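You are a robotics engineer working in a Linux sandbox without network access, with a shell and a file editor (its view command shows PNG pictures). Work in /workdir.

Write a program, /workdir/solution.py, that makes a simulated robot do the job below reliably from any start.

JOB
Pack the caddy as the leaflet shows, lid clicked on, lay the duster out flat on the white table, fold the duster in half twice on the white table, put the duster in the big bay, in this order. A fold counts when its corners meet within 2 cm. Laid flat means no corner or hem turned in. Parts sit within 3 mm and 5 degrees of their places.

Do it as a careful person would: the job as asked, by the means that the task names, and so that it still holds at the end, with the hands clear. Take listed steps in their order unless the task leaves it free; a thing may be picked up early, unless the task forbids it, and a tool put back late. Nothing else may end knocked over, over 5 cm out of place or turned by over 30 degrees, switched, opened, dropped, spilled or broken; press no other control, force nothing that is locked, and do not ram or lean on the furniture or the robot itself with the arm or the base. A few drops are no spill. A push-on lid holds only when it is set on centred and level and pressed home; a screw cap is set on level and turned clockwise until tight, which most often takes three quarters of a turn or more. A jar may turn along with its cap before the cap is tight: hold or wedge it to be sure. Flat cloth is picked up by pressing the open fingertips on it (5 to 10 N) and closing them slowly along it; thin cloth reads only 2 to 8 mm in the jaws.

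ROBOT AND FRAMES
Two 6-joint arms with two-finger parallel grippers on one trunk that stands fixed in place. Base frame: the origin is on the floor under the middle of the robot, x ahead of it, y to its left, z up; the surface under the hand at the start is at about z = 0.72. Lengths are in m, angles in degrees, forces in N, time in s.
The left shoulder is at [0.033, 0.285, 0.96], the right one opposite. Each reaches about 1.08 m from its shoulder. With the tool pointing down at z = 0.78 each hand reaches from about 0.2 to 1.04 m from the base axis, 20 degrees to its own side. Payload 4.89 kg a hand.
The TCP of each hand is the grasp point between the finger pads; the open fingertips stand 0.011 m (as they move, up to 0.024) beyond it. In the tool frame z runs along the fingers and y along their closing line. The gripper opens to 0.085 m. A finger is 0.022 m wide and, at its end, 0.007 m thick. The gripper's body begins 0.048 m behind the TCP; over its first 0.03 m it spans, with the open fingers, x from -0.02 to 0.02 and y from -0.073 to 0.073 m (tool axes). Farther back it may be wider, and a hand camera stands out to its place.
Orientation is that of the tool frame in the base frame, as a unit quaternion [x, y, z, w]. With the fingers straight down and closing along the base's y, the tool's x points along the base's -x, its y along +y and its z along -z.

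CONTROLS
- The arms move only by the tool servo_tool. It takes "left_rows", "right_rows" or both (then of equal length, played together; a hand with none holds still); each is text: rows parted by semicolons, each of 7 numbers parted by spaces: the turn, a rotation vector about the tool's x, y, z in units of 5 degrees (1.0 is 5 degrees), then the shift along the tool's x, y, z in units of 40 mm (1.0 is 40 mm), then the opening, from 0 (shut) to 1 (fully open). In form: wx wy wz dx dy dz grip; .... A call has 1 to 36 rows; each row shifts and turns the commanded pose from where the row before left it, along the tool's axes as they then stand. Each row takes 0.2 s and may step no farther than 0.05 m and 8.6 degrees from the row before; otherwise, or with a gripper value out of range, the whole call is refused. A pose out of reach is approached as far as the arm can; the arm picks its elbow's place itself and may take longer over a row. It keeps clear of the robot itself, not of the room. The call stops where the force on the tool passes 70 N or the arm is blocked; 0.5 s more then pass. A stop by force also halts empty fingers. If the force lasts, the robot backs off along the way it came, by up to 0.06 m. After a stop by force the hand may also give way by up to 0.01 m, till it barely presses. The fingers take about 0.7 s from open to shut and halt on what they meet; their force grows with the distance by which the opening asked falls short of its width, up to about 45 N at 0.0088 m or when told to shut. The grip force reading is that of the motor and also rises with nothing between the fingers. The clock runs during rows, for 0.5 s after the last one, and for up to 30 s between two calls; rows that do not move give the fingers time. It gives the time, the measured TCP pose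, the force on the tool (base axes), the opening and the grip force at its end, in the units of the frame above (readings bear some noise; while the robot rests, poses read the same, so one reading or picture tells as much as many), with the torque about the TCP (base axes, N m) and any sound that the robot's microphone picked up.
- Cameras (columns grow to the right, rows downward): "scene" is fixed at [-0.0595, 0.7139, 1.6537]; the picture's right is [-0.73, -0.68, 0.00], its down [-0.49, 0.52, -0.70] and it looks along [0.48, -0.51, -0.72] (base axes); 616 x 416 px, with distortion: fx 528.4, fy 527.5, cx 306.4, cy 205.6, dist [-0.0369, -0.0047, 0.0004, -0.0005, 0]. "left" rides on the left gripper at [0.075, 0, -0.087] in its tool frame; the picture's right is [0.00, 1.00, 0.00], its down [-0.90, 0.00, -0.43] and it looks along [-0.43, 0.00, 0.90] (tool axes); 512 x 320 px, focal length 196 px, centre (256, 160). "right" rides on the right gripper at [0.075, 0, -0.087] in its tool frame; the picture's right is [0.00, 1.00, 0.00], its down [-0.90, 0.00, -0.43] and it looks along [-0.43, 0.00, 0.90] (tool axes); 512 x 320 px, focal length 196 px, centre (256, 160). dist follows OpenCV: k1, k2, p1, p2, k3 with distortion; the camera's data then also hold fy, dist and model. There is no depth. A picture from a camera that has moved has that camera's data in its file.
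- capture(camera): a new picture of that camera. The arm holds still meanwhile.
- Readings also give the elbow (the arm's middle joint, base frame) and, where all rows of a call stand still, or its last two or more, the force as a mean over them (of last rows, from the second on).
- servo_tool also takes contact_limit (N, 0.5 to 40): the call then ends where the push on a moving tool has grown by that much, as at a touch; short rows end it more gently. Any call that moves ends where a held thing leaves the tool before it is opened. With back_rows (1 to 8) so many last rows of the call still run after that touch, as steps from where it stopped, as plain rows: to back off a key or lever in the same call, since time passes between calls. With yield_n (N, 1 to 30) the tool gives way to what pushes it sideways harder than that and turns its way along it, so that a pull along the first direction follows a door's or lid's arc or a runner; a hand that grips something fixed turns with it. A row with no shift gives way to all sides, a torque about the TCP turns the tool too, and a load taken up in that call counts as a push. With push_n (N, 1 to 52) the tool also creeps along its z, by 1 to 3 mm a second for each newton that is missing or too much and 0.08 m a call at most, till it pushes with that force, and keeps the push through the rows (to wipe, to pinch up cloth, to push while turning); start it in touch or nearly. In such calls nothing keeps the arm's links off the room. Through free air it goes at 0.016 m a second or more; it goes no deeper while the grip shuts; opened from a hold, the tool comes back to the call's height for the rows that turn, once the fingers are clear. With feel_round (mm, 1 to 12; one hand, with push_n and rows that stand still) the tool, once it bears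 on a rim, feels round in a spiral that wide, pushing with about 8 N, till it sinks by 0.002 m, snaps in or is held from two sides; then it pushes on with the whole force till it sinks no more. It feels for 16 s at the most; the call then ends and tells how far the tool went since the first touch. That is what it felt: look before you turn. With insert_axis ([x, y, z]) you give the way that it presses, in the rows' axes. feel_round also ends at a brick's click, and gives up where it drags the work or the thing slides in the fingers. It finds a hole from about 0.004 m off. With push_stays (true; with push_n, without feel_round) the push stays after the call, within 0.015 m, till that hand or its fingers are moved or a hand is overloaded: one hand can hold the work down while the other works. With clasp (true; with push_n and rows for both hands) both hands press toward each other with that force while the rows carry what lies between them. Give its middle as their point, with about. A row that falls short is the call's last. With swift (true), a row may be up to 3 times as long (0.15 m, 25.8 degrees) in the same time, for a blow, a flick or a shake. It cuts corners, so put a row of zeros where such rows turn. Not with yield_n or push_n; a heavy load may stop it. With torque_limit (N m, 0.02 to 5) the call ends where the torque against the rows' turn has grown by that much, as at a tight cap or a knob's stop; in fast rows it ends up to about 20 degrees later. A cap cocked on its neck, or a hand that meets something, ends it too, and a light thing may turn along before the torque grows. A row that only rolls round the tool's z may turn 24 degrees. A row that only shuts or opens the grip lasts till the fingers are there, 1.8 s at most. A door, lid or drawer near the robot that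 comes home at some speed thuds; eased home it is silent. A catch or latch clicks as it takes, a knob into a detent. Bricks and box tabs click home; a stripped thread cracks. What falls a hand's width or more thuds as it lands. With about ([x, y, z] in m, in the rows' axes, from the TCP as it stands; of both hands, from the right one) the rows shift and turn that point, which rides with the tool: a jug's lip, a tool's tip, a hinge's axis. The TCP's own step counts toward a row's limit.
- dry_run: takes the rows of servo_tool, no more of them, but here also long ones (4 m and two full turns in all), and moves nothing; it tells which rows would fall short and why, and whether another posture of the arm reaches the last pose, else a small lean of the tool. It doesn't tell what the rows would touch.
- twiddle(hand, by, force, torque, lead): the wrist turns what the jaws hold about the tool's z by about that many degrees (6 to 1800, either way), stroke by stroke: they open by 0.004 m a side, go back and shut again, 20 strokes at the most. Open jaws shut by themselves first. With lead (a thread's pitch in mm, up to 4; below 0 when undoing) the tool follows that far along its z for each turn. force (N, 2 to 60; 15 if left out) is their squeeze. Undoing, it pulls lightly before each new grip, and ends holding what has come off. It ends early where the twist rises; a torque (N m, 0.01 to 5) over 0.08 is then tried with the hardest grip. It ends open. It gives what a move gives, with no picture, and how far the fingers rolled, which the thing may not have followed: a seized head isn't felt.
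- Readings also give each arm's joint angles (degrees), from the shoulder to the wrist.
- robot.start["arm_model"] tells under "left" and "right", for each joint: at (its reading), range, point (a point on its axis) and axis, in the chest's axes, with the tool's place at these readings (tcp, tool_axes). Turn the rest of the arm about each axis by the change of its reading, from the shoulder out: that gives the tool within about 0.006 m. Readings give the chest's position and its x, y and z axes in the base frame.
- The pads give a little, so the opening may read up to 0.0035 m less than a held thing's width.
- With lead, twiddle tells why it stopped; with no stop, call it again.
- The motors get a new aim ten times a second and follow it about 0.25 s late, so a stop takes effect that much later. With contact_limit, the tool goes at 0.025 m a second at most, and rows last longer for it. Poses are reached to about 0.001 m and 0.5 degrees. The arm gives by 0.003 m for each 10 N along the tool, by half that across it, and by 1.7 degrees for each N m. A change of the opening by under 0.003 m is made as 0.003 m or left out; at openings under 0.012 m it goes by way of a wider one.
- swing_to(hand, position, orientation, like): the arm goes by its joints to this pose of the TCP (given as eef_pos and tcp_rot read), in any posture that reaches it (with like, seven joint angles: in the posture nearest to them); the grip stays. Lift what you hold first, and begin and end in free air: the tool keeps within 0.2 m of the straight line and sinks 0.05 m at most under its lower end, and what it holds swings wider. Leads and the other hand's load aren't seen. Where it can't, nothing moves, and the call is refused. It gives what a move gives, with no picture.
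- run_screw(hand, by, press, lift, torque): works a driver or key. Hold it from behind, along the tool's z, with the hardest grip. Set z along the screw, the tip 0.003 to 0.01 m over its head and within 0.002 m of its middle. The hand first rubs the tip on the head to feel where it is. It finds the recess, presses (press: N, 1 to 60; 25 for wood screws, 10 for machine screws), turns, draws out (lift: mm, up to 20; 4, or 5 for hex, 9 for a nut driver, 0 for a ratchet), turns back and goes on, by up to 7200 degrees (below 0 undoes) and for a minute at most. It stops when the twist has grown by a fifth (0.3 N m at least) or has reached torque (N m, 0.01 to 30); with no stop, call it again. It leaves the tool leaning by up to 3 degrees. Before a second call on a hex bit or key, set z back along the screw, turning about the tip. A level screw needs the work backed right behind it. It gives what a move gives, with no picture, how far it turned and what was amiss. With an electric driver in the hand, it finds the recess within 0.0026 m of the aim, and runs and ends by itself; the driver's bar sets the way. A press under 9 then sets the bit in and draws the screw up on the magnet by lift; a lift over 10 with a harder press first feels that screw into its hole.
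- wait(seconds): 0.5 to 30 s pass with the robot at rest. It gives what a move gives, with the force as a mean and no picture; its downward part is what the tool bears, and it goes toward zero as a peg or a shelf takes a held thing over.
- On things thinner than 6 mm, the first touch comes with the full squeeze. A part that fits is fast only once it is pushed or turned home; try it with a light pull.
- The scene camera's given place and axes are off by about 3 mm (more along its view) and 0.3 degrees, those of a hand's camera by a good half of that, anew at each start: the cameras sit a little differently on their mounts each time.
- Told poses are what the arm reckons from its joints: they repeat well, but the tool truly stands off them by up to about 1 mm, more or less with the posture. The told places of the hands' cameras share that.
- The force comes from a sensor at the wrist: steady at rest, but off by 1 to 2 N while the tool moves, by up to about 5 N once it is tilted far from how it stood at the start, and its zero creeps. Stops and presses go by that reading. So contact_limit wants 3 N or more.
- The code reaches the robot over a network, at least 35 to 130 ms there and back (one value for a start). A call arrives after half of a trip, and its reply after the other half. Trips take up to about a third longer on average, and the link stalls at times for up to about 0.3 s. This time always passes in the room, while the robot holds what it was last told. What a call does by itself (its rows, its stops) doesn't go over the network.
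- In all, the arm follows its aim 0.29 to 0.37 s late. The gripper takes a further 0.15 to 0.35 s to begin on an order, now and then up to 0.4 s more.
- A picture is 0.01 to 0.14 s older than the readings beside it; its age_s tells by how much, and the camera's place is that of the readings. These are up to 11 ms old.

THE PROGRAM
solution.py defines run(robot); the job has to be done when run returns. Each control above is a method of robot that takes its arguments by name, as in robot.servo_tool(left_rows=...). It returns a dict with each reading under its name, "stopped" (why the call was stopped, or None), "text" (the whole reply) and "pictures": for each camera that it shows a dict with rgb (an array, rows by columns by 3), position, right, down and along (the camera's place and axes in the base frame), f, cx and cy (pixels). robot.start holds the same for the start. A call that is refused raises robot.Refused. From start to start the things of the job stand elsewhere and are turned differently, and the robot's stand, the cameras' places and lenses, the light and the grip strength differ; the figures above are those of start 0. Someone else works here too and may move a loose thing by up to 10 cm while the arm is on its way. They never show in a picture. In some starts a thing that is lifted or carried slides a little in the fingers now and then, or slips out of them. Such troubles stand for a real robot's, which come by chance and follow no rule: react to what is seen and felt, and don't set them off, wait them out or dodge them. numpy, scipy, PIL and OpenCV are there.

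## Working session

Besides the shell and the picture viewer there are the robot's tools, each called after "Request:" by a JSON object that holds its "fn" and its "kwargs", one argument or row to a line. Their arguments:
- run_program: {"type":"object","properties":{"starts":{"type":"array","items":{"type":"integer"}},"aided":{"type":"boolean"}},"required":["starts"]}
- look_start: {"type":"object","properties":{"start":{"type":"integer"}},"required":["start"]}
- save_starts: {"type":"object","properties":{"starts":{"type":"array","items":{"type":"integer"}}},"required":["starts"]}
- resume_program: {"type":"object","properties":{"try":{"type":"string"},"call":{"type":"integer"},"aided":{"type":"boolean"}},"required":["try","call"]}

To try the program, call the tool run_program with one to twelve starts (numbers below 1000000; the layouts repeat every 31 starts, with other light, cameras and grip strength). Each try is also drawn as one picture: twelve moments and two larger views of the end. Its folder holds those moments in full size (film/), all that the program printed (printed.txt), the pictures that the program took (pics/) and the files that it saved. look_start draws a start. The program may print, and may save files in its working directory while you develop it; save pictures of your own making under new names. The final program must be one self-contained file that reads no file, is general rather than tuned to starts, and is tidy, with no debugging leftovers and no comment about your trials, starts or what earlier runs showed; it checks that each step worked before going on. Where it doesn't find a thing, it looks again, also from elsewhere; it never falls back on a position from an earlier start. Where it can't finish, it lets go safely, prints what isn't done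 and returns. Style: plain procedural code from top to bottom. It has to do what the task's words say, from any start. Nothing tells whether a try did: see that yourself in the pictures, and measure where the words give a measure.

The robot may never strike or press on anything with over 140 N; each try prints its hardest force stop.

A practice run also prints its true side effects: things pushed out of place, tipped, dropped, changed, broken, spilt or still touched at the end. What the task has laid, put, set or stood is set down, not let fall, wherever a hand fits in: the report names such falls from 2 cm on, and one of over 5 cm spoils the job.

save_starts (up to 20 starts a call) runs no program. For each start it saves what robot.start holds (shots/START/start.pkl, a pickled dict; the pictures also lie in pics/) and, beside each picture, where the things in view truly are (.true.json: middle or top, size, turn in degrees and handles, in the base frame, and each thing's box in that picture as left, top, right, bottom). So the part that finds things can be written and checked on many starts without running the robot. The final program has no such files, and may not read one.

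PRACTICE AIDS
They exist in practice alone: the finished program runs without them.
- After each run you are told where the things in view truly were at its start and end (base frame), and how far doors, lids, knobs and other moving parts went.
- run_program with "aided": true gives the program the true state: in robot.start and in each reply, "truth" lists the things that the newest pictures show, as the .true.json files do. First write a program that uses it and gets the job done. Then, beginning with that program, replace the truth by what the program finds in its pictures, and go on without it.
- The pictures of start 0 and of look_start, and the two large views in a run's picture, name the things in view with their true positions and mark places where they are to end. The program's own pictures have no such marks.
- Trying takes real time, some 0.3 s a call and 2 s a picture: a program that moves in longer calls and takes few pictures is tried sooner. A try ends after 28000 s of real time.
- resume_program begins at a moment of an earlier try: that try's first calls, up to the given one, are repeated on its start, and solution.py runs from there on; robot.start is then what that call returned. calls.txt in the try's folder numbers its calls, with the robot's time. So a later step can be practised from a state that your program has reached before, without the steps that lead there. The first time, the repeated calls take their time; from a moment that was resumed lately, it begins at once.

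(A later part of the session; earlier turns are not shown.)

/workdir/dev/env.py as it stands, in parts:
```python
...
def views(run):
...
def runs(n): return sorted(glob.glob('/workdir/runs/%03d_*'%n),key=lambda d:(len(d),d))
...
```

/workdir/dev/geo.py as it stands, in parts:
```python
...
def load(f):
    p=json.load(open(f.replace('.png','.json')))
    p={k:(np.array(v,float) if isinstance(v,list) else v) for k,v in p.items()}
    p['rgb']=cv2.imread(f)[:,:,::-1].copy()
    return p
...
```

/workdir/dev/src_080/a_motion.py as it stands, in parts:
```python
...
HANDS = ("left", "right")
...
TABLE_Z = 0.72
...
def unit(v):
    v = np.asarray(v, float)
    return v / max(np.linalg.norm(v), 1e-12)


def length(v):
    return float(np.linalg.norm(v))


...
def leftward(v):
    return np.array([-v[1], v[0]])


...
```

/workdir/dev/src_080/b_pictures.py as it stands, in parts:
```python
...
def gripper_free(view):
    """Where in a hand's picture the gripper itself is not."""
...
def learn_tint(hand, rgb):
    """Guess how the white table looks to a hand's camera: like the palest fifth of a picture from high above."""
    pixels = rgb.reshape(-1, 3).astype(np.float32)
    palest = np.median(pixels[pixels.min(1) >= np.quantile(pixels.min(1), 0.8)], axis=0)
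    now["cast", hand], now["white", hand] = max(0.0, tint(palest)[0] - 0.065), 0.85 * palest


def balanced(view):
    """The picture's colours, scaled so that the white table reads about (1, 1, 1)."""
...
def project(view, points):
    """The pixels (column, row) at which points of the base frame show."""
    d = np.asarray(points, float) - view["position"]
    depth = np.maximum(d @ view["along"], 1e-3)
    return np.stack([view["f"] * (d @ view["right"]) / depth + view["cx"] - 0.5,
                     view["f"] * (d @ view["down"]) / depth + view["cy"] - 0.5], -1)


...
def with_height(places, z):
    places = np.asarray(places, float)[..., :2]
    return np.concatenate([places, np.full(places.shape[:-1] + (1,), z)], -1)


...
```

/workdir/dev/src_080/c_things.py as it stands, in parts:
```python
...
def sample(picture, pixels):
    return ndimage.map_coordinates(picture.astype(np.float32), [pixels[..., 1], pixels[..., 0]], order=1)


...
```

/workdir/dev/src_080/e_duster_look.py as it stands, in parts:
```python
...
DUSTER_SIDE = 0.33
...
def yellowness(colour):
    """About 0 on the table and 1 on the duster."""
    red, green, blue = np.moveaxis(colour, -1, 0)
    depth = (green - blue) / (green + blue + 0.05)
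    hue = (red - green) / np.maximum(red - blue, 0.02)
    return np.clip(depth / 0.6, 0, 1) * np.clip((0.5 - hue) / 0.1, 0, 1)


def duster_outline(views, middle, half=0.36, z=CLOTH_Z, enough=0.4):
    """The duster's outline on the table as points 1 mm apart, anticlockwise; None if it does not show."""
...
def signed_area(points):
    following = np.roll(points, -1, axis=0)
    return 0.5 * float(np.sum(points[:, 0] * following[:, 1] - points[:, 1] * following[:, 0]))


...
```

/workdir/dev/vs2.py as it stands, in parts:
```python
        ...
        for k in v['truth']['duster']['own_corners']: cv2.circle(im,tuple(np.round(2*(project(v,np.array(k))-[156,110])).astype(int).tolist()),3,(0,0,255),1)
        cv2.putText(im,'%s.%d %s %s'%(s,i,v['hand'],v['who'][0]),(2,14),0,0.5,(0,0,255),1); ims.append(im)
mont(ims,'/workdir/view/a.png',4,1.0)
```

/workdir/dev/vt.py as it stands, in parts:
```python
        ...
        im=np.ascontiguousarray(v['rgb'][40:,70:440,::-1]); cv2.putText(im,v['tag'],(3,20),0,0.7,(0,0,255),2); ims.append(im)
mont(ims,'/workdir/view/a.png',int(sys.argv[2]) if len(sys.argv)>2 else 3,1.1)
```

```bash
cd /workdir; sed -n 276,292p src/f_duster.py; cat dev/env.py dev/wrap.py; for s in 438 458; do echo == $s; grep -E "SHEET|LAY|PINCH|IRON|TROUBLE|SPAN|VARIANT" runs/081_start$s/log.txt | cut -c1-220; done
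```

```text
    go(robot, routes_of(stations), within, speed=speed, rest=2)
    if min(width(hand) for hand in stations[0]) < 0.0005:
        raise Trouble("the duster slipped")


def let_go(robot, lay):
    """Open the jaws forward, lift them off, and stroke each pinched edge flat."""
    ends = {hand: where(hand) for hand in lay["grips"]}
    places = {hand: {"at": tips(hand)[:2], "out": stroke_way(lay, hand), "step": 0.0} for hand in ends}
    for hand in ends: snap(robot, hand)  # dev
    play(robot, {hand: sweep(hand, p, places[hand], 0.0, 0.04, 0.008) for hand, p in ends.items()})
    go(robot, {hand: leaned_to_reach(hand, raised(where(hand), 0.05)) for hand in ends}, 0.03)
    for hand in ends: snap(robot, hand)  # dev
    for hand, place in places.items():
        if 0 < span_of(lay) < 0.25:
            go(robot, {other: leaned_to_reach(other, shifted(raised(p, 0.06), unit((p - ends[hand])[:2]) * 0.1)) for other, p in ends.items()}, 0.03)
        stroke_flat(robot, hand, ends[hand], dict(stroke_over(place["at"] - place["out"] * LET_GO_BACK, place["out"], lay["stroke"]), floor=lay["floor"], step=LET_GO_STEP))
import glob,pickle,sys,json,os
sys.path.insert(0,'/workdir/dev')
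from mont import mont
def log(*a): pass
for f in sorted(glob.glob('/workdir/src/*.py')): exec(compile(open(f).read(),f,'exec'))
now['shoulder']={h:np.array([0.06,0.42*SIDE[h],0.96]) for h in HANDS}
def views(run):
    V=pickle.load(open(run+'/views.pkl','rb'))
    S=pickle.load(open(run+'/start.pkl','rb')) if os.path.exists(run+'/start.pkl') else {}
    for h in HANDS:
        f=glob.glob(run+'/pics/000_%s.png'%h); mine=[v for v in V if v['hand']==h]
        if h in S or f or mine: learn_tint(h, S[h] if h in S else cv2.imread(f[0])[...,::-1] if f else cv2.imdecode(mine[0]['png'],1))
    for v in V:
        v['rgb']=cv2.imdecode(v['png'],1); v['free']=gripper_free(v); v['colour']=balanced(v)
    return V
def runs(n): return sorted(glob.glob('/workdir/runs/%03d_*'%n),key=lambda d:(len(d),d))
def show(colour):
    return np.ascontiguousarray(np.clip(colour[::-1,::-1,::-1]*200,0,255).astype(np.uint8))
def px(grid,p):
    c=(np.asarray(p)[:2]-grid['low'])/grid['cell']
    return (int(round(grid['shape'][1]-1-c[1])),int(round(grid['shape'][0]-1-c[0])))
now["places"]={}; now["feet"]={}; now["held"]=[]
exec(open("/workdir/dev/lab.py").read())


# ---- development only
import pickle, traceback, time as _time
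_log = open('log.txt', 'w')
_views = []
TRUTH = {}
TN = {'tin': 'little wax tin', 'lid': 'red wax lid', 'cork': 'cork block', 'brush': 'wax brush', 'stick': 'dark filler stick', 'caddy': 'polishing caddy', 'holder': 'brush holder'}
def log(*a):
    print(*[np.round(x, 4).tolist() if isinstance(x, np.ndarray) else (round(x, 4) if isinstance(x, float) else x) for x in a], file=_log, flush=True)
def print_(*a):
    log('PRINT', *a); print(*a)
def log_lay(lay):
    if _views: _views[-1]['lay'] = lay
    log('LAY', len(_views) - 1, np.array(lay.get('note', 0), float), 'cost', lay['cost'], 'way', lay['way'], 'spin', lay['spin'], *lay['poses'].values())
def true_skew(sheet):
    if 'duster' not in TRUTH: return 0.0
    K = np.array(TRUTH['duster']['own_corners'])[:, :2]
    K = K[[np.argmin(np.linalg.norm(K - c, axis=1)) for c in sheet['corners']]]
    return np.array([length(K[0] - K[2]), length(K[1] - K[3])])
class Logged:
    def __init__(self, robot):
        self.robot = robot; self.start = robot.start; self.Refused = robot.Refused; self.n = 0
        for t in robot.start.get('truth', []): TRUTH[t['name']] = t
    def __getattr__(self, name):
        def call(**kw):
            if now.get('clock', 0) > LIMIT and min(now['opening'].values()) > 0.004: raise TimeoutError('limit')
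            r = getattr(self.robot, name)(**kw)
            self.n += 1
            for t in r.get('truth', []): TRUTH[t['name']] = t
            who = '<'.join(f.name for f in traceback.extract_stack()[-2:-7:-1] if f.name not in ('play', 'move', 'go', 'run', '<module>', '_run', 'snap'))
            if name == 'dry_run':
                log('#%d' % self.n, 'dry', r['text'].replace('\n', ' | ')[:260])
            elif name == 'capture' and kw['camera'] == 'scene': pass
            elif name == 'capture':
                d = [t for t in r.get('truth', []) if t['name'] == 'duster']
                log('#%d' % self.n, 'capture', len(_views), kw['camera'], who, *([d[0]['own_corners'], d[0]['lies_open'], d[0]['top_z']] if d else []))
            else:
                s = ''
                for h in HANDS:
                    if h + '_rows' in kw or (name != 'servo_tool' and h + '_eef_pos' in r):
                        if h + '_eef_pos' not in r: continue
                        p = pose_from_axes(np.array(r[h + '_eef_pos']), Rotation.from_quat(r[h + '_tcp_rot']).as_matrix(), 0)
                        s += ' %s%d[%.4f %.4f %.4f|%.1f %.1f %.1f] F%s w%.4f' % (h[0].upper(), kw.get(h + '_rows', '').count(';') + 1, *p, r[h + '_force'], r[h + '_grip_width'])
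                        if 'press' in who or 'pinch' in who or 'smooth' in who: s += ' T%s' % r[h + '_torque']
                if 'duster' in TRUTH and not any(f.name == 'pack_caddy' for f in traceback.extract_stack()) and 'overhead' not in who: s += '\n   K ' + str(np.round(np.array(TRUTH['duster']['own_corners']) * 1000).astype(int).tolist())
                extra = [l for l in r['text'].split('\n') if not l.startswith(('clock', 'left_', 'right_', 'chest', 'left joints', 'right joints', 'stops so far'))]
                log('#%d' % self.n, r.get('clock'), who, {k: v for k, v in kw.items() if not k.endswith('_rows')} or '', s, *extra)
            return r
        return call
_snap = snap
def snap(robot, hand):
    v = _snap(robot, hand)
    _views.append({**{k: x for k, x in v.items() if k not in ('colour', 'free', 'rgb')}, 'png': cv2.imencode('.png', v['rgb'])[1], 'truth': dict(TRUTH), 'call': robot.n,
                   'who': [f.name for f in traceback.extract_stack()[-2:-7:-1]]})
    return v
_run = run
def run(robot):
    try:
        pickle.dump({h: p['rgb'] for h, p in robot.start.get('pictures', {}).items()}, open('start.pkl', 'wb'))
        _run(Logged(robot))
    except Exception:
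        log(traceback.format_exc()); print(traceback.format_exc().splitlines()[-1][:200])
    finally:
        pickle.dump(_views, open('views.pkl', 'wb'))
== 438
SHEET 0.1272 [0.1076, 0.0989, 0.1928, 0.1218] [0.0061, 0.0021, 0.0365, 0.0095] [0.0087, 0.0223, 0.0088, 0.0046] [0.0391, 0.2157] [1.0, 4.0, 1.0, 1.0]
VARIANT 0 1 1 0.1272
LAY 55 [1.5781, 0.1849, 0.0, 0.4] cost 5.5181 way [-1.0, 0.0] spin 4.1312 [0.659, 0.0121, 0.753, -106.1197, -0.3817, -5.2852] [0.6467, -0.1589, 0.753, 73.8803, 0.3817, 5.2852]
PINCH left 0.0574 0.0018 [-0.3817, -5.2852] 0.0036
PINCH right 0.0606 0.0001 [0.3817, 5.2852] 0.002
SPAN 0.164 0.3588 None
SHEET 0.4146 [0.3796, 0.2363, 0.3796, 0.2323] [0.0048, 0.0044, 0.1169, 0.1199] [0.0254, 0.0949, 0.0749, 0.1067] [0.3095, 0.3233] [1.0, 20.0, 1.0, 2.0]
VARIANT 0 1 1 0.4146
LAY 64 [0.8058, 0.2861, 0.0, 0.0] cost 2.7243 way [-1.0, 0.0] spin -56.1691 [0.5281, 0.0582, 0.752, -33.4871, 0.0, 0.0] [0.7693, -0.1035, 0.752, -33.4871, 0.0, 0.0]
PINCH left 0.055 -0.0005 [0.0, 0.0] 0.002
PINCH right 0.0554 0.0011 [0.0, 0.0] 0.002
SPAN 0.2875 0.3031 None
SHEET 0.8525 [0.3022, 0.3365, 0.3343, 0.2529] [0.0021, 0.0134, 0.0135, 0.0038] [0.0035, 0.0053, 0.0017, 0.0136] [0.4434, 0.4347] [1.0, 1.0, 1.0, 1.0]
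VARIANT 1 0 1 0.8525
IRON [0.512, -0.036] [-0.9803, -0.1977] 0.0511
SHEET 0.8516 [0.3007, 0.3372, 0.3357, 0.2521] [0.0004, 0.0135, 0.0132, 0.0037] [0.0024, 0.0055, 0.0016, 0.0143] [0.4418, 0.4347] [1.0, 1.0, 1.0, 2.0]
LAY 76 [0.8627, 0.2969, 0.0, -2.5549] cost 0.198 way [1.0, 0.0] spin -107.2081 [0.5642, -0.2017, 0.752, 17.6587, 0.0, 0.0] [0.8483, -0.1137, 0.752, 17.6587, 0.0, 0.0]
PINCH left 0.0453 0.0012 [0.0, 0.0] 0.0027
PINCH right 0.046 0.0007 [0.0, 0.0] 0.0015
SPAN 0.2945 0.3035 None
SHEET 0.9529 [0.331, 0.3092, 0.3221, 0.33] [0.0045, 0.0101, 0.0031, 0.0071] [0.0016, 0.0039, 0.0013, 0.0028] [0.4485, 0.4437] [10.0, 14.0, 1.0, 6.0]
VARIANT 0 1 1 0.9529
IRON [0.9027, 0.0949] [0.1642, 0.9864] 0.0207
SHEET 0.9585 [0.3252, 0.3285, 0.3147, 0.3261] [0.0066, 0.0031, 0.0103, 0.0013] [0.0029, 0.0011, 0.0026, 0.006] [0.4476, 0.4471] [1.0, 14.0, 1.0, 6.0]
SHEET2 0.9564 [0.3238, 0.3274, 0.3162, 0.3255] [0.006, 0.0032, 0.0099, 0.0041] h [0.0, -0.0, 0.0, 10.0] true [6.0, 1.0, 14.0, 1.0] [[1.0, 2.0], [-5.0, -2.0], [-11.0, 11.0], [-4.0, -11.0]]
SHEET2 0.9524 [0.3258, 0.328, 0.3129, 0.3237] [0.0069, 0.0027, 0.0108, 0.0016] h [-2.0, -1.0, 0.0, 7.0] true [6.0, 1.0, 14.0, 1.0] [[1.0, 2.0], [-5.0, -2.0], [-12.0, 11.0], [-1.0, -9.0]]
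LAY 92 [0.7409, 0.3117, 0.0, -2.8571] cost -1.4157 way [1.0, 0.0] spin 0.6869 [0.6636, 0.1492, 0.752, 88.9293, 0.0, 0.0] [0.6601, -0.1475, 0.752, 88.9293, 0.0, 0.0]
PINCH left 0.0552 0.0002 [0.0, 0.0] 0.0124
PINCH right 0.0555 0.0004 [0.0, 0.0] 0.002
SPAN 0.2937 0.3039 None
SHEET 0.8883 [0.2971, 0.3234, 0.2943, 0.3307] [0.0046, 0.0013, 0.0011, 0.0054] [0.0006, 0.0017, 0.001, 0.0012] [0.4301, 0.4274] [8.0, 1.0, 2.0, 5.0]
VARIANT 0 1 0 0.8883
IRON [0.8655, -0.0709] [1.0, -0.0084] 0.0355
SHEET 0.8855 [0.2953, 0.3253, 0.2922, 0.3309] [0.0049, 0.0014, 0.0009, 0.0054] [0.0006, 0.003, 0.001, 0.0012] [0.4302, 0.427] [8.0, 1.0, 2.0, 5.0]
LAY 103 [1.0442, 0.3227, 0.0, -2.6564] cost -0.6414 way [1.0, 0.0] spin 1.1526 [0.6209, 0.0835, 0.752, 88.6002, 0.0, 0.0] [0.6148, -0.2168, 0.752, 88.6002, 0.0, 0.0]
PINCH left 0.0556 0.0009 [0.0, 0.0] 0.002
PINCH right 0.0562 -0.0001 [0.0, 0.0] 0.002
SPAN 0.2973 0.3032 None
SHEET 0.8933 [0.33, 0.2964, 0.3272, 0.2959] [0.0038, 0.0038, 0.0007, 0.0016] [0.0012, 0.0006, 0.0012, 0.0013] [0.4386, 0.4366] [5.0, 2.0, 1.0, 1.0]
VARIANT 0 0 1 0.8933
IRON [0.85, -0.0664] [0.9987, 0.0501] 0.034
SHEET 0.894 [0.3302, 0.2952, 0.3286, 0.2959] [0.0038, 0.0037, 0.001, 0.0015] [0.001, 0.0006, 0.0018, 0.0011] [0.4386, 0.438] [5.0, 2.0, 1.0, 1.0]
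LAY 114 [0.8068, 0.3264, 0.0, -2.6821] cost -0.5959 way [1.0, 0.0] spin -2.506 [0.5938, 0.0712, 0.752, -87.2877, 0.0, 0.0] [0.607, -0.231, 0.752, -87.2877, 0.0, 0.0]
PINCH left 0.0555 0.0004 [0.0, 0.0] 0.0124
PINCH right 0.055 0.0004 [0.0, 0.0] 0.002
SPAN 0.2995 0.3034 None
SHEET 0.8932 [0.3325, 0.2982, 0.3234, 0.294] [0.0033, 0.0048, 0.0001, 0.0004] [0.001, 0.0007, 0.0024, 0.0007] [0.4477, 0.4269] [5.0, 1.0, 7.0, 5.0]
VARIANT 0 0 1 0.8932
IRON [0.8731, -0.0629] [0.9958, 0.0914] 0.0345
SHEET 0.8924 [0.3315, 0.2975, 0.3251, 0.2944] [0.0033, 0.0049, 0.0007, 0.0003] [0.0013, 0.0007, 0.0021, 0.0008] [0.4391, 0.4277] [5.0, 1.0, 6.0, 6.0]
LAY 125 [0.9226, 0.3288, 0.0, -2.6773] cost -0.5114 way [1.0, 0.0] spin -4.7658 [0.613, 0.0691, 0.752, -85.1972, 0.0, 0.0] [0.6384, -0.2352, 0.752, -85.1972, 0.0, 0.0]
PINCH left 0.055 0.0005 [0.0, 0.0] 0.002
PINCH right 0.0555 0.0003 [0.0, 0.0] 0.002
SHEET 0.8781 [0.2977, 0.3192, 0.2953, 0.326] [0.0061, 0.0046, 0.0008, 0.0039] [0.0013, 0.0013, 0.0011, 0.0017] [0.4284, 0.4373] [12.0, 4.0, 1.0, 1.0]
VARIANT 1 0 1 0.8781
IRON [0.8502, 0.0721] [0.9992, -0.041] 0.0337
SHEET 0.8822 [0.2946, 0.3183, 0.2974, 0.3287] [0.0064, 0.0032, 0.0054, 0.0044] [0.0012, 0.0067, 0.0015, 0.0018] [0.4505, 0.434] [16.0, 1.0, 1.0, 1.0]
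IRON [0.8429, -0.0623] [0.9981, -0.0611] 0.0349
SHEET 0.9114 [0.2879, 0.3197, 0.3359, 0.3286] [0.0066, 0.0009, 0.0164, 0.0047] [0.0007, 0.0163, 0.0018, 0.0016] [0.4655, 0.4223] [7.0, 2.0, 1.0, 1.0]
IRON [0.8402, -0.1316] [0.9778, -0.2097] 0.0351
== 458
SHEET 0.1541 [0.1612, 0.1204, 0.1482, 0.1369] [0.0122, 0.0107, 0.0353, 0.0233] [0.0033, 0.0284, 0.0198, 0.0077] [0.1265, 0.1726] [4.0, 1.0, 56.0, 5.0]
VARIANT 1 0 0 0.1541
LAY 25 [1.8236, 45.0, 0.0] cost 8.7943 way [0.0, -1.0] spin -142.1628 [0.7473, -0.32, 0.752, 7.1628, 0.0, 0.0]
PINCH right 0.055 0.0014 [0.0, 0.0] 0.0029
SHEET 0.2354 [0.2801, 0.0817, 0.3207, 0.1188] [0.0054, 0.0031, 0.0307, 0.0197] [0.0029, 0.0184, 0.0269, 0.0102] [0.2669, 0.2778] [1.0, 2.0, 1.0, 12.0]
VARIANT 1 0 1 0.2354
LAY 30 [1.0194, 0.3026, 0.0, -0.7063] cost 2.2005 way [1.0, 0.0] spin -10.2271 [0.7324, -0.2105, 0.7529, -79.9527, 0.8723, -4.9233] [0.7832, -0.4922, 0.752, -79.9527, 0.0, 0.0]
PINCH left 0.0441 0.0009 [0.8723, -4.9233] 0.0023
PINCH right 0.0535 -0.0006 [0.0, 0.0] 0.002
SPAN 0.2811 0.3028 None
SHEET 0.7826 [0.3247, 0.2493, 0.3276, 0.2741] [0.0055, 0.0034, 0.0011, 0.003] [0.0018, 0.0022, 0.0017, 0.0015] [0.3772, 0.3975] [1.0, 9.0, 1.0, 1.0]
VARIANT 0 1 0 0.7826
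LAY 39 [0.8448, 0.3202, 0.0, -2.3477] cost -0.5312 way [1.0, 0.0] spin -11.7966 [0.6569, -0.1548, 0.752, -78.0235, 0.0, 0.0] [0.7178, -0.4466, 0.752, -78.0235, 0.0, 0.0]
PINCH left 0.0561 0.0003 [0.0, 0.0] 0.0023
PINCH right 0.0559 0.0009 [0.0, 0.0] 0.0023
SPAN 0.295 0.3046 None
SHEET 0.8803 [0.2936, 0.3208, 0.2949, 0.3307] [0.0043, 0.0017, 0.0002, 0.0051] [0.0011, 0.0021, 0.0017, 0.0018] [0.4371, 0.419] [20.0, 14.0, 1.0, 1.0]
VARIANT 1 0 1 0.8803
IRON [0.8656, -0.2684] [0.9974, -0.0724] 0.0363
SHEET 0.8813 [0.2936, 0.3215, 0.2946, 0.3311] [0.0048, 0.002, 0.0002, 0.0051] [0.0012, 0.003, 0.0017, 0.0018] [0.4364, 0.4184] [19.0, 14.0, 1.0, 1.0]
LAY 50 [0.7073, 0.3236, 0.0, -2.6438] cost -1.0594 way [1.0, 0.0] spin 4.0646 [0.6201, -0.102, 0.752, 86.1233, 0.0, 0.0] [0.5985, -0.4056, 0.752, 86.1233, 0.0, 0.0]
PINCH left 0.0447 0.0009 [0.0, 0.0] 0.0023
PINCH right 0.0447 0.0001 [0.0, 0.0] 0.0023
SHEET 0.894 [0.2979, 0.3271, 0.2951, 0.3305] [0.0128, 0.0023, 0.0015, 0.0032] [0.0007, 0.0016, 0.0008, 0.0014] [0.4134, 0.4358] [7.0, 12.0, 1.0, 1.0]
VARIANT 1 0 0 0.894
IRON [0.8507, -0.2689] [0.9994, -0.0355] 0.0336
SHEET 0.8927 [0.2971, 0.3275, 0.2948, 0.3302] [0.0129, 0.0019, 0.0023, 0.0027] [0.0008, 0.0015, 0.0009, 0.0013] [0.4141, 0.4358] [7.0, 12.0, 1.0, 1.0]
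LAY 61 [0.5874, 0.3134, 0.0, -2.6782] cost -0.4273 way [1.0, 0.0] spin 2.4087 [0.5966, -0.1001, 0.752, -90.7462, 0.0, 0.0] [0.584, -0.3999, 0.752, -90.7462, 0.0, 0.0]
PINCH left 0.0441 0.0002 [0.0, 0.0] 0.0017
PINCH right 0.0454 0.0002 [0.0, 0.0] 0.0
TROUBLE the pinch did not take
SHEET 0.8456 [0.2973, 0.3321, 0.2771, 0.3114] [0.0133, 0.0056, 0.001, 0.0113] [0.0016, 0.0008, 0.009, 0.0017] [0.4026, 0.4235] [7.0, 16.0, 1.0, 1.0]
VARIANT 0 0 0 0.8456
IRON [0.854, -0.1306] [0.9987, -0.0511] 0.0516
SHEET 0.8534 [0.2967, 0.3303, 0.2796, 0.3185] [0.0135, 0.0053, 0.0009, 0.0119] [0.0016, 0.0013, 0.0031, 0.0021] [0.406, 0.4215] [6.0, 16.0, 1.0, 1.0]
IRON [0.8535, -0.1972] [0.9981, -0.061] 0.0449
SHEET 0.8589 [0.2971, 0.3312, 0.2809, 0.3202] [0.0135, 0.0048, 0.001, 0.0113] [0.0017, 0.0009, 0.0024, 0.002] [0.4074, 0.4234] [5.0, 16.0, 1.0, 1.0]
IRON [0.8493, -0.2698] [0.9979, -0.0651] 0.0412
SHEET 0.8635 [0.297, 0.3315, 0.2824, 0.3218] [0.0134, 0.0041, 0.0009, 0.012] [0.0015, 0.001, 0.0019, 0.0015] [0.4088, 0.4242] [2.0, 16.0, 1.0, 1.0]
IRON [0.8451, -0.3424] [0.9975, -0.0701] 0.0367
SHEET 0.8661 [0.2986, 0.3307, 0.2829, 0.322] [0.0135, 0.0043, 0.001, 0.0121] [0.0013, 0.0012, 0.0017, 0.0012] [0.4088, 0.4247] [3.0, 16.0, 1.0, 1.0]
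LAY 72 [1.0495, 0.2807, 0.0, -2.5984] cost 2.0319 way [1.0, 0.0] spin -82.5421 [0.5662, -0.3517, 0.754, -7.565, 14.8694, -1.9748] [0.8324, -0.3865, 0.752, -7.565, 0.0, 0.0]
PINCH left 0.0559 0.0009 [14.8694, -1.9748] 0.002
PINCH right 0.0557 0.0012 [0.0, 0.0] 0.0029
SPAN 0.2593 0.2695 stopped in row 7 (left hand): the force on the tool changed by as much as was asked; the commanded pose now lies on the row's line, as far along as the tool got
SHEET 0.8659 [0.3015, 0.3269, 0.2813, 0.3246] [0.0089, 0.0068, 0.002, 0.0123] [0.0023, 0.0015, 0.0016, 0.0018] [0.4205, 0.3876] [2.0, 1.0, 10.0, 1.0]
VARIANT 1 1 1 0.8659
IRON [0.8836, -0.3944] [0.036, -0.9994] 0.0472
SHEET 0.8806 [0.2947, 0.3292, 0.2938, 0.3263] [0.0075, 0.005, 0.0045, 0.0113] [0.0021, 0.0012, 0.002, 0.0015] [0.4253, 0.389] [2.0, 1.0, 5.0, 1.0]
IRON [0.6022, -0.1106] [0.0183, 0.9998] 0.0377
SHEET 0.8777 [0.2948, 0.3285, 0.2925, 0.3256] [0.0057, 0.0041, 0.0039, 0.011] [0.0015, 0.0015, 0.0019, 0.0013] [0.4257, 0.3898] [4.0, 1.0, 5.0, 1.0]
LAY 85 [0.8125, 0.2907, 0.0, -2.6331] cost 0.5158 way [1.0, 0.0] spin -1.5015 [0.6124, -0.1226, 0.752, -88.5044, 0.0, 0.0] [0.6194, -0.3896, 0.752, -88.5044, 0.0, 0.0]
PINCH left 0.0443 0.0009 [0.0, 0.0] 0.002
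PINCH right 0.0446 0.0006 [0.0, 0.0] 0.002
SPAN 0.2641 0.2725 stopped in row 6 (right hand): the force on the tool changed by as much as was asked; the commanded pose now lies on the row's line, as far along as the tool got
SHEET 0.8584 [0.3273, 0.2807, 0.3214, 0.2966] [0.0073, 0.0078, 0.0004, 0.0091] [0.0012, 0.0041, 0.001, 0.0023] [0.4227, 0.4013] [3.0, 15.0, 2.0, 10.0]
VARIANT 1 1 1 0.8584
IRON [0.8584, -0.3994] [0.0287, -0.9996] 0.0499
SHEET 0.8716 [0.3271, 0.2884, 0.3249, 0.2943] [0.006, 0.0039, 0.0013, 0.0087] [0.001, 0.003, 0.001, 0.0022] [0.425, 0.4114] [2.0, 15.0, 2.0, 9.0]
IRON [0.8626, -0.1161] [0.0069, 1.0] 0.0407
SHEET 0.8737 [0.2934, 0.3275, 0.2905, 0.3246] [0.0083, 0.0061, 0.004, 0.0015] [0.0026, 0.001, 0.0022, 0.0012] [0.4114, 0.4254] [5.0, 15.0, 2.0, 9.0]
LAY 98 [1.4383, 0.3158, 0.0, -2.6212] cost 2.5448 way [1.0, 0.0] spin 89.9926 [0.8682, -0.1474, 0.7543, 0.9871, 29.9955, 0.5168] [0.5836, -0.1473, 0.752, 0.9871, 0.0, 0.0]
PINCH left 0.0441 0.0011 [29.9955, 0.5168] 0.002
TROUBLE the arm did not get where it was sent
SHEET 0.2655 [0.2823, 0.1411, 0.2624, 0.1815] [0.0149, 0.0045, 0.046, 0.1116] [0.005, 0.0276, 0.0773, 0.0918] [0.2573, 0.2741] [31.0, 19.0, 4.0, 1.0]
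VARIANT 0 0 0 0.2655
LAY 100 [1.2891, -135.0, 1.0] cost 6.5837 way [0.0, -1.0] spin 12.8354 [0.8739, -0.2845, 0.752, 32.1646, 0.0, 0.0]
PINCH right 0.034 -0.0009 [0.0, 0.0] 0.0017
SHEET 0.3291 [0.1121, 0.3693, 0.158, 0.2975] [0.051, 0.0173, 0.0433, 0.0022] [0.0355, 0.0175, 0.0198, 0.051] [0.3065, 0.3065] [5.0, 1.0, 2.0, 1.0]
VARIANT 1 1 1 0.3291
LAY 105 [1.1051, 0.2111, 0.0, 1.2] cost 6.0195 way [-1.0, 0.0] spin -3.2633 [0.7321, -0.2154, 0.754, -85.5415, 1.166, -14.9546] [0.7484, -0.4997, 0.752, -85.5415, 0.0, 0.0]
PINCH left 0.0586 0.0009 [1.166, -14.9546] 0.0023
PINCH right 0.0587 0.0037 [0.0, 0.0] 0.0029
SPAN 0.2756 0.3297 stopped in row 15 (right hand): the force on the tool changed by as much as was asked; the commanded pose now lies on the row's line, as far along as the tool got
SHEET 0.56 [0.312, 0.2825, 0.319, 0.2617] [0.1127, 0.01, 0.0094, 0.0576] [0.089, 0.021, 0.0308, 0.0799] [0.3134, 0.3543] [1.0, 2.0, 1.0, 19.0]
VARIANT 0 0 0 0.56
LAY 115 [1.5348, 45.0, 1.0] cost -8.4559 way [0.0, -1.0] spin 155.4429 [0.7409, -0.3673, 0.752, -110.4429, 0.0, 0.0]
PINCH right 0.034 0.0 [0.0, 0.0] 0.002
SHEET 0.3378 [0.41, 0.131, 0.3746, 0.115] [0.0168, 0.0594, 0.0222, 0.0539] [0.0404, 0.0413, 0.0282, 0.0394] [0.4155, 0.4155] [15.0, 5.0, 1.0, 1.0]
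VARIANT 1 0 1 0.3378
LAY 120 [1.9682, 0.0, 0.0] cost -9.0155 way [0.0, -1.0] spin 11.908 [0.6547, -0.1412, 0.752, -11.908, 0.0, 0.0]
PINCH right 0.055 0.0009 [0.0, 0.0] 0.0012
SHEET 0.3583 [0.3744, 0.1653, 0.37, 0.152] [0.0017, 0.0086, 0.09, 0.098] [0.0046, 0.0697, 0.0602, 0.0795] [0.3543, 0.3096] [10.0, 1.0, 1.0, 15.0]
VARIANT 0 1 1 0.3583
LAY 125 [1.7432, 0.3349, 1.0, -1.0749] cost 2.3688 way [1.0, 0.0] spin -2.8761 [0.708, -0.1537, 0.752, -86.34, 0.0, 0.0] [0.724, -0.4713, 0.752, -86.34, 0.0, 0.0]
PINCH left 0.034 -0.002 [0.0, 0.0] 0.0017
PINCH right 0.034 0.0 [0.0, 0.0] 0.0009
TROUBLE the arm did not get where it was sent (stopped in row 3 (right hand): the held thing left the tool; the commanded pose is now the measured one)
```

```bash
cd /workdir; cat dev/mock.py
```

```text
from env import *
import traceback
TRUTH={'duster':{'own_corners':np.zeros((4,3)).tolist(),'top_z':0,'lies_open':0}}
def log_lay(l): pass
class Mock:
    class Refused(Exception): pass
    def __init__(s):
        s.P={h:rest_pose(h)[:3] for h in HANDS}; s.R={h:axes(rest_pose(h)) for h in HANDS}; s.w={h:0.085 for h in HANDS}; s.t=0; s.bad=[]
        s.start=dict(s.state(),**{'chest position':[0,0,0.96]})
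    def state(s):
        r={'clock':s.t,'stopped':None,'text':''}
        for h in HANDS: r.update({h+'_eef_pos':s.P[h].tolist(),h+'_tcp_rot':Rotation.from_matrix(s.R[h]).as_quat().tolist(),h+'_grip_width':max(s.w[h],0.0031),h+'_force':[0.,0,0],h+'_torque':[0.,0,0]})
        return r
    def servo_tool(s,**k):
        for h in HANDS:
            for row in k.get(h+'_rows','').split(';') if h+'_rows' in k else ():
                v=np.array(row.split(),float); assert length(v[3:6])*0.04<=0.05 and length(v[:3])*5<=8.6,(row,traceback.format_stack()[-5:])
                s.P[h]=s.P[h]+s.R[h]@v[3:6]*0.04; s.R[h]=s.R[h]@turn(v[:3]*5); s.w[h]=v[6]*0.085; s.t+=0.2
                p=pose_from_axes(s.P[h],s.R[h],now['yaw'][h])
                if not reachable(h,p): s.bad.append((h,[f.name for f in traceback.extract_stack()[-7:-2]][:3],np.round(p,2).tolist(),np.round(arm_stretch(h,p),3).tolist()))
        return s.state()
    def dry_run(s,**k): return {'text':''}
    def capture(s,camera):
        R=s.R[camera]
        return {'pictures':{camera:dict(rgb=np.full((320,512,3),200,np.uint8),position=s.P[camera]+R@CAMERA_ON_TOOL,right=R@[0,1,0],down=R@[-0.9,0,-0.43],along=R@[-0.43,0,0.9],f=196,cx=256,cy=160)}}
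def setup(edge,ty):
    r=Mock(); c=np.array([edge+0.304-0.109,ty+0.27,0.0]); lab_begin(r,c,c+[0.1,-0.2,0],[edge+0.21,ty-0.2]); now['edge']=edge
    return r
```

```bash
cd /workdir/dev; cat mont.py; cat > t2.py <<'E'
from env import *
V=views('/workdir/runs/081_start438')
for i in range(100,126): print(i,V[i]['hand'],V[i]['who'][:3],V[i]['call'])
ims=[]
for i in list(range(103,115)):
    im=cv2.cvtColor(V[i]['rgb'],cv2.COLOR_RGB2BGR).copy(); cv2.putText(im,'%d %s %s'%(i,V[i]['hand'],V[i]['who'][0]),(5,20),0,0.6,(0,0,255),2); ims.append(im)
cv2.imwrite('/workdir/view/a.png',np.vstack([np.hstack(ims[k:k+3]) for k in range(0,12,3)]))
E
python3 t2.py
```

```text
import sys, cv2, numpy as np
def mont(files, out, cols=3, scale=1.0, label=True):
    ims=[]
    for f in files:
        im=cv2.imread(f) if isinstance(f,str) else f
        if scale!=1: im=cv2.resize(im,None,fx=scale,fy=scale,interpolation=cv2.INTER_CUBIC if scale>1 else cv2.INTER_AREA)
        im=im.copy()
        if label and isinstance(f,str): cv2.putText(im,'/'.join(f.split('/')[-3:]).replace('/pics','')[-34:],(3,14),0,0.5,(0,255,0),1)
        ims.append(im)
    h=max(i.shape[0] for i in ims); w=max(i.shape[1] for i in ims)
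    rows=(len(ims)+cols-1)//cols
    M=np.zeros((rows*h,cols*w,3),np.uint8)
    for k,i in enumerate(ims):
        M[k//cols*h:k//cols*h+i.shape[0],k%cols*w:k%cols*w+i.shape[1]]=i
    cv2.imwrite(out,M)
if __name__=='__main__':
    mont(sys.argv[4:],sys.argv[1],int(sys.argv[2]),float(sys.argv[3]))
100 right ['stroke_flat', 'let_go', 'hang_and_lay'] 445
101 right ['overhead', 'look_at_duster', 'lay_out_flat'] 447
102 right ['stroke_flat', 'with_either_hand', 'smooth_out'] 454
103 right ['overhead', 'look_at_duster', 'smooth_out'] 456
104 left ['pinch', 'take_hold', 'lay_out_flat'] 464
105 right ['pinch', 'take_hold', 'lay_out_flat'] 472
106 left ['let_go', 'hang_and_lay', 'lay_out_flat'] 477
107 right ['let_go', 'hang_and_lay', 'lay_out_flat'] 478
108 left ['let_go', 'hang_and_lay', 'lay_out_flat'] 481
109 right ['let_go', 'hang_and_lay', 'lay_out_flat'] 482
110 left ['stroke_flat', 'let_go', 'hang_and_lay'] 487
111 right ['stroke_flat', 'let_go', 'hang_and_lay'] 492
112 right ['overhead', 'look_at_duster', 'lay_out_flat'] 494
113 right ['stroke_flat', 'with_either_hand', 'smooth_out'] 501
114 right ['overhead', 'look_at_duster', 'smooth_out'] 503
115 left ['pinch', 'take_hold', 'lay_out_flat'] 513
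116 right ['pinch', 'take_hold', 'lay_out_flat'] 520
117 left ['let_go', 'hang_and_lay', 'lay_out_flat'] 525
118 right ['let_go', 'hang_and_lay', 'lay_out_flat'] 526
119 left ['let_go', 'hang_and_lay', 'lay_out_flat'] 529
120 right ['let_go', 'hang_and_lay', 'lay_out_flat'] 530
121 left ['stroke_flat', 'let_go', 'hang_and_lay'] 535
122 right ['stroke_flat', 'let_go', 'hang_and_lay'] 541
123 right ['overhead', 'look_at_duster', 'lay_out_flat'] 543
124 right ['stroke_flat', 'with_either_hand', 'smooth_out'] 550
125 right ['overhead', 'look_at_duster', 'smooth_out'] 552
```

View /workdir/view/a.png

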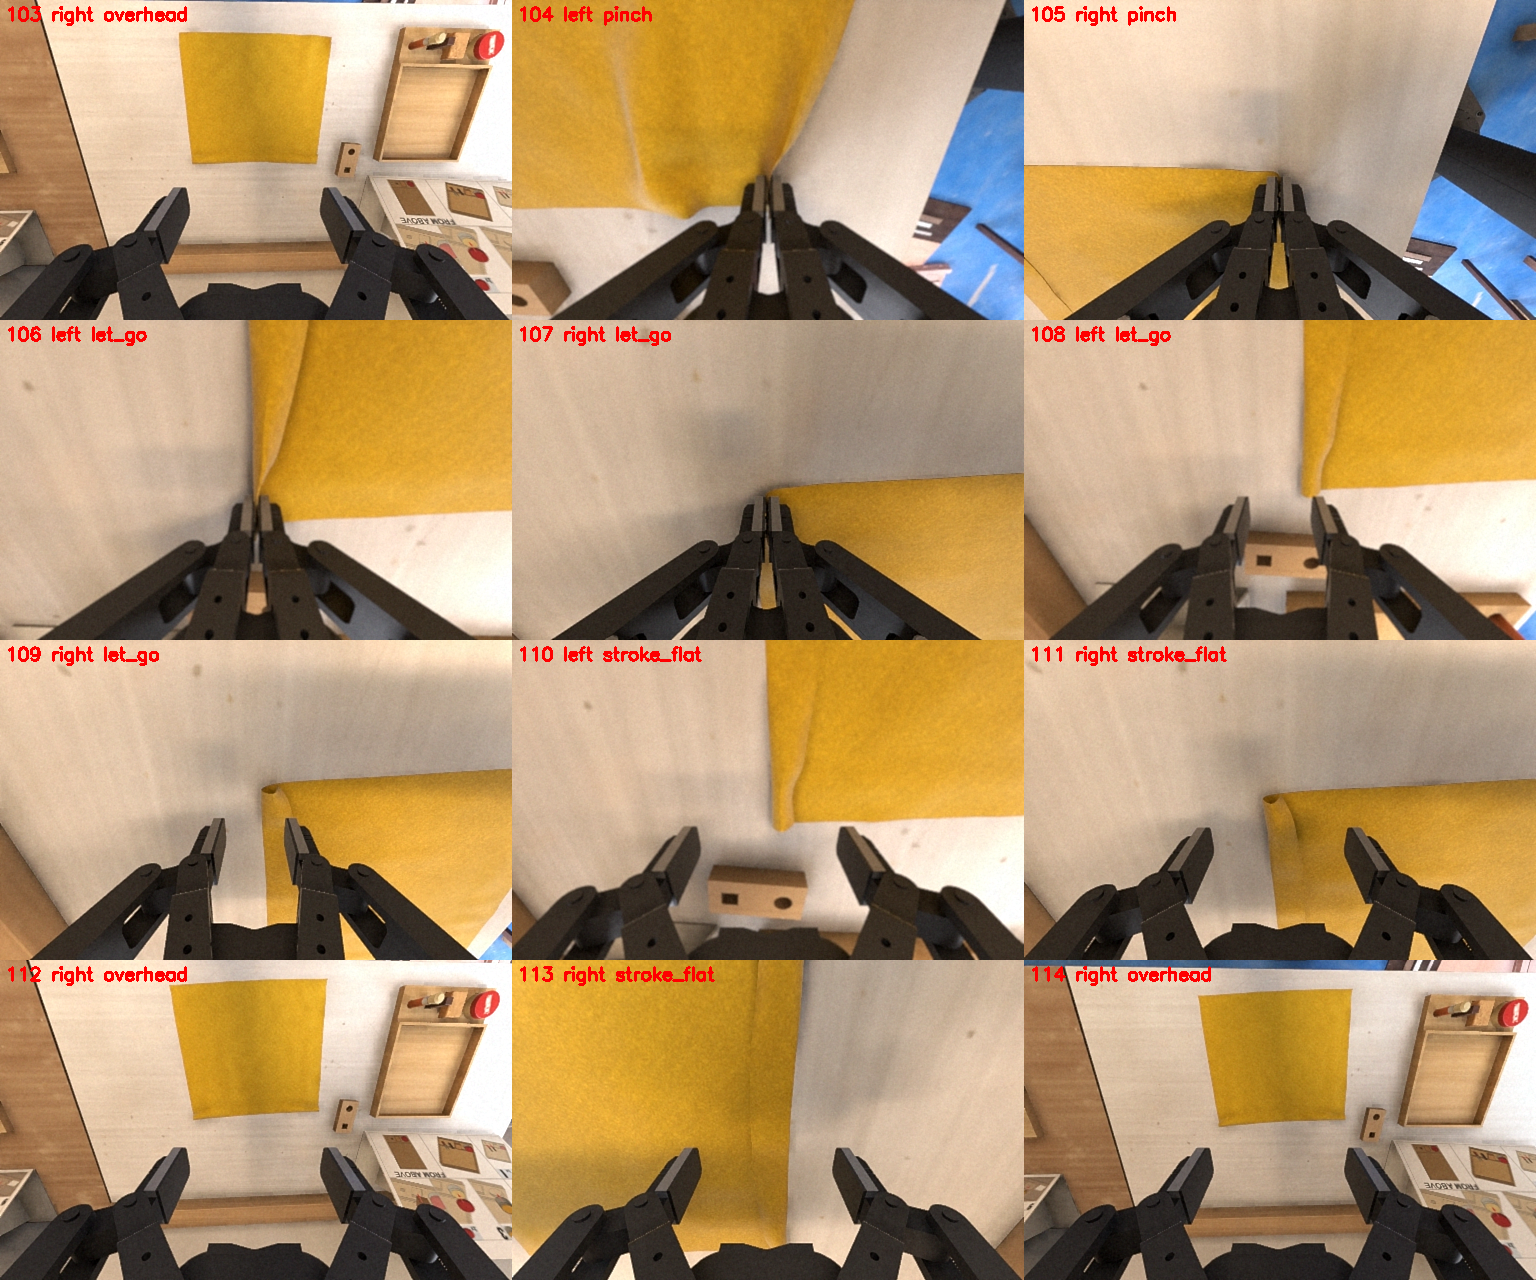

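```bash
cd /workdir/dev; sed -n 1,118p ../src/b_pictures.py | grep -n -E "^def |\"\"\"" | head -40; cat > t2.py <<'E'
from env import *
rows=[];ims=[]
for run in runs(81)+runs(75):
    if not os.path.exists(run+'/views.pkl'): continue
    V=pickle.load(open(run+'/views.pkl','rb'))
    S=pickle.load(open(run+'/start.pkl','rb'))
    for h in HANDS: learn_tint(h,S[h])
    def prep(v):
        v['rgb']=cv2.imdecode(v['png'],1); v['free']=gripper_free(v); v['colour']=balanced(v); return v
    lay=None
    for i,v in enumerate(V):
        if 'lay' in v: lay=v['lay']
        if v['who'][:2]==['let_go','hang_and_lay'] and V[i-1]['who'][0]!='let_go' and lay and len(lay['grips'])==2:
            pair=[prep(V[i]),prep(V[i+1])]
            nxt=next((w for w in V[i:] if w['who'][0]=='overhead'),None)
            if nxt is None: continue
            T={}
            for w in pair:
                z=-0.43*np.array(w['down'])+0.9*np.array(w['along']); z=unit(z); x=np.cross(w['right'],z)
                T[w['hand']]=(np.array(w['position'])-0.075*x+(0.087+0.024)*z,x)
            way=lay['way']; res=[]
            for w in pair:
                tip,x=T[w['hand']]; other=T['left' if w['hand']=='right' else 'right'][0]
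                inward=unit((other-tip)[:2])
                if x[:2]@inward<0: continue
                ah=np.arange(-0.03,0.06,0.001)
                o=[]
                for d in (0.05,0.07,0.09):
                    P=with_height(tip[:2]+inward*d+np.outer(ah,way),TABLE_Z+0.006)
                    uv=project(w,P); y=yellowness(sample(w['colour'],uv))
                    o.append(round(ah[y>0.4].max(initial=-0.03)*1000))
                res.append(o); keep=w
            mid=(T['left'][0]+T['right'][0])[:2]/2
            ol=duster_outline([prep(nxt)],mid-way*0.15,0.45)
            if ol is None: continue
            near=ol[np.abs((ol-mid)@leftward(way))<0.05]
            f=((near-mid)@way).max(initial=-1); b=((near-mid)@way).min(initial=1)
            print(run[-12:],i,'way',way[0],'whole',int(lay['whole']),'top',int(lay['note'][2]),'span %.3f'%length(T['left'][0]-T['right'][0]),'pre',res,'front %d back %d'%(f*1000,b*1000),'area %.3f'%(signed_area(ol)/DUSTER_SIDE**2))
E
python3 t2.py
```

```text
5:def snap(robot, hand):
6:    """A picture from a hand's camera, with the hand's pose and a mask of what its gripper leaves free."""
15:def remounted(view, error):
16:    """The view from a camera that sits off by this shift (m) and turn (degrees) in its own axes."""
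22:def gripper_free(view):
23:    """Where in a hand's picture the gripper itself is not."""
40:def tint(pixels):
41:    """How warm and how green these colours are."""
47:def learn_tint(hand, rgb):
48:    """Guess how the white table looks to a hand's camera: like the palest fifth of a picture from high above."""
54:def balanced(view):
55:    """The picture's colours, scaled so that the white table reads about (1, 1, 1)."""
69:def project(view, points):
70:    """The pixels (column, row) at which points of the base frame show."""
77:def make_grid(low, high, cell):
78:    """A map of the table: rows run along x and columns along y."""
83:def grid_places(grid, cells=None):
88:def grid_sample(grid, values, places, outside=0.0):
94:def with_height(places, z):
99:def from_above(view, grid, z):
100:    """A picture redrawn on a map at height z, and the cells that it really shows."""
107:def viewpoint(hand, target, height, yaw=0.0, slant=0.0):
108:    """A pose from which the camera, this high over the target, has it in the picture's clear upper part."""Traceback (most recent call last):
  File "/workdir/dev/t2.py", line 30, in <module>
    uv=project(w,P); y=yellowness(sample(w['colour'],uv))
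                                  ~~~~~~^^^^^^^^^^^^^^^^
  File "/workdir/src/c_things.py", line 86, in sample
    return ndimage.map_coordinates(picture.astype(np.float32), [pixels[..., 1], pixels[..., 0]], order=1)
           ~~~~~~~~~~~~~~~~~~~~~~~^^^^^^^^^^^^^^^^^^^^^^^^^^^^^^^^^^^^^^^^^^^^^^^^^^^^^^^^^^^^^^^^^^^^^^^
    raise RuntimeError('invalid shape for coordinate array')
RuntimeError: invalid shape for coordinate array
```

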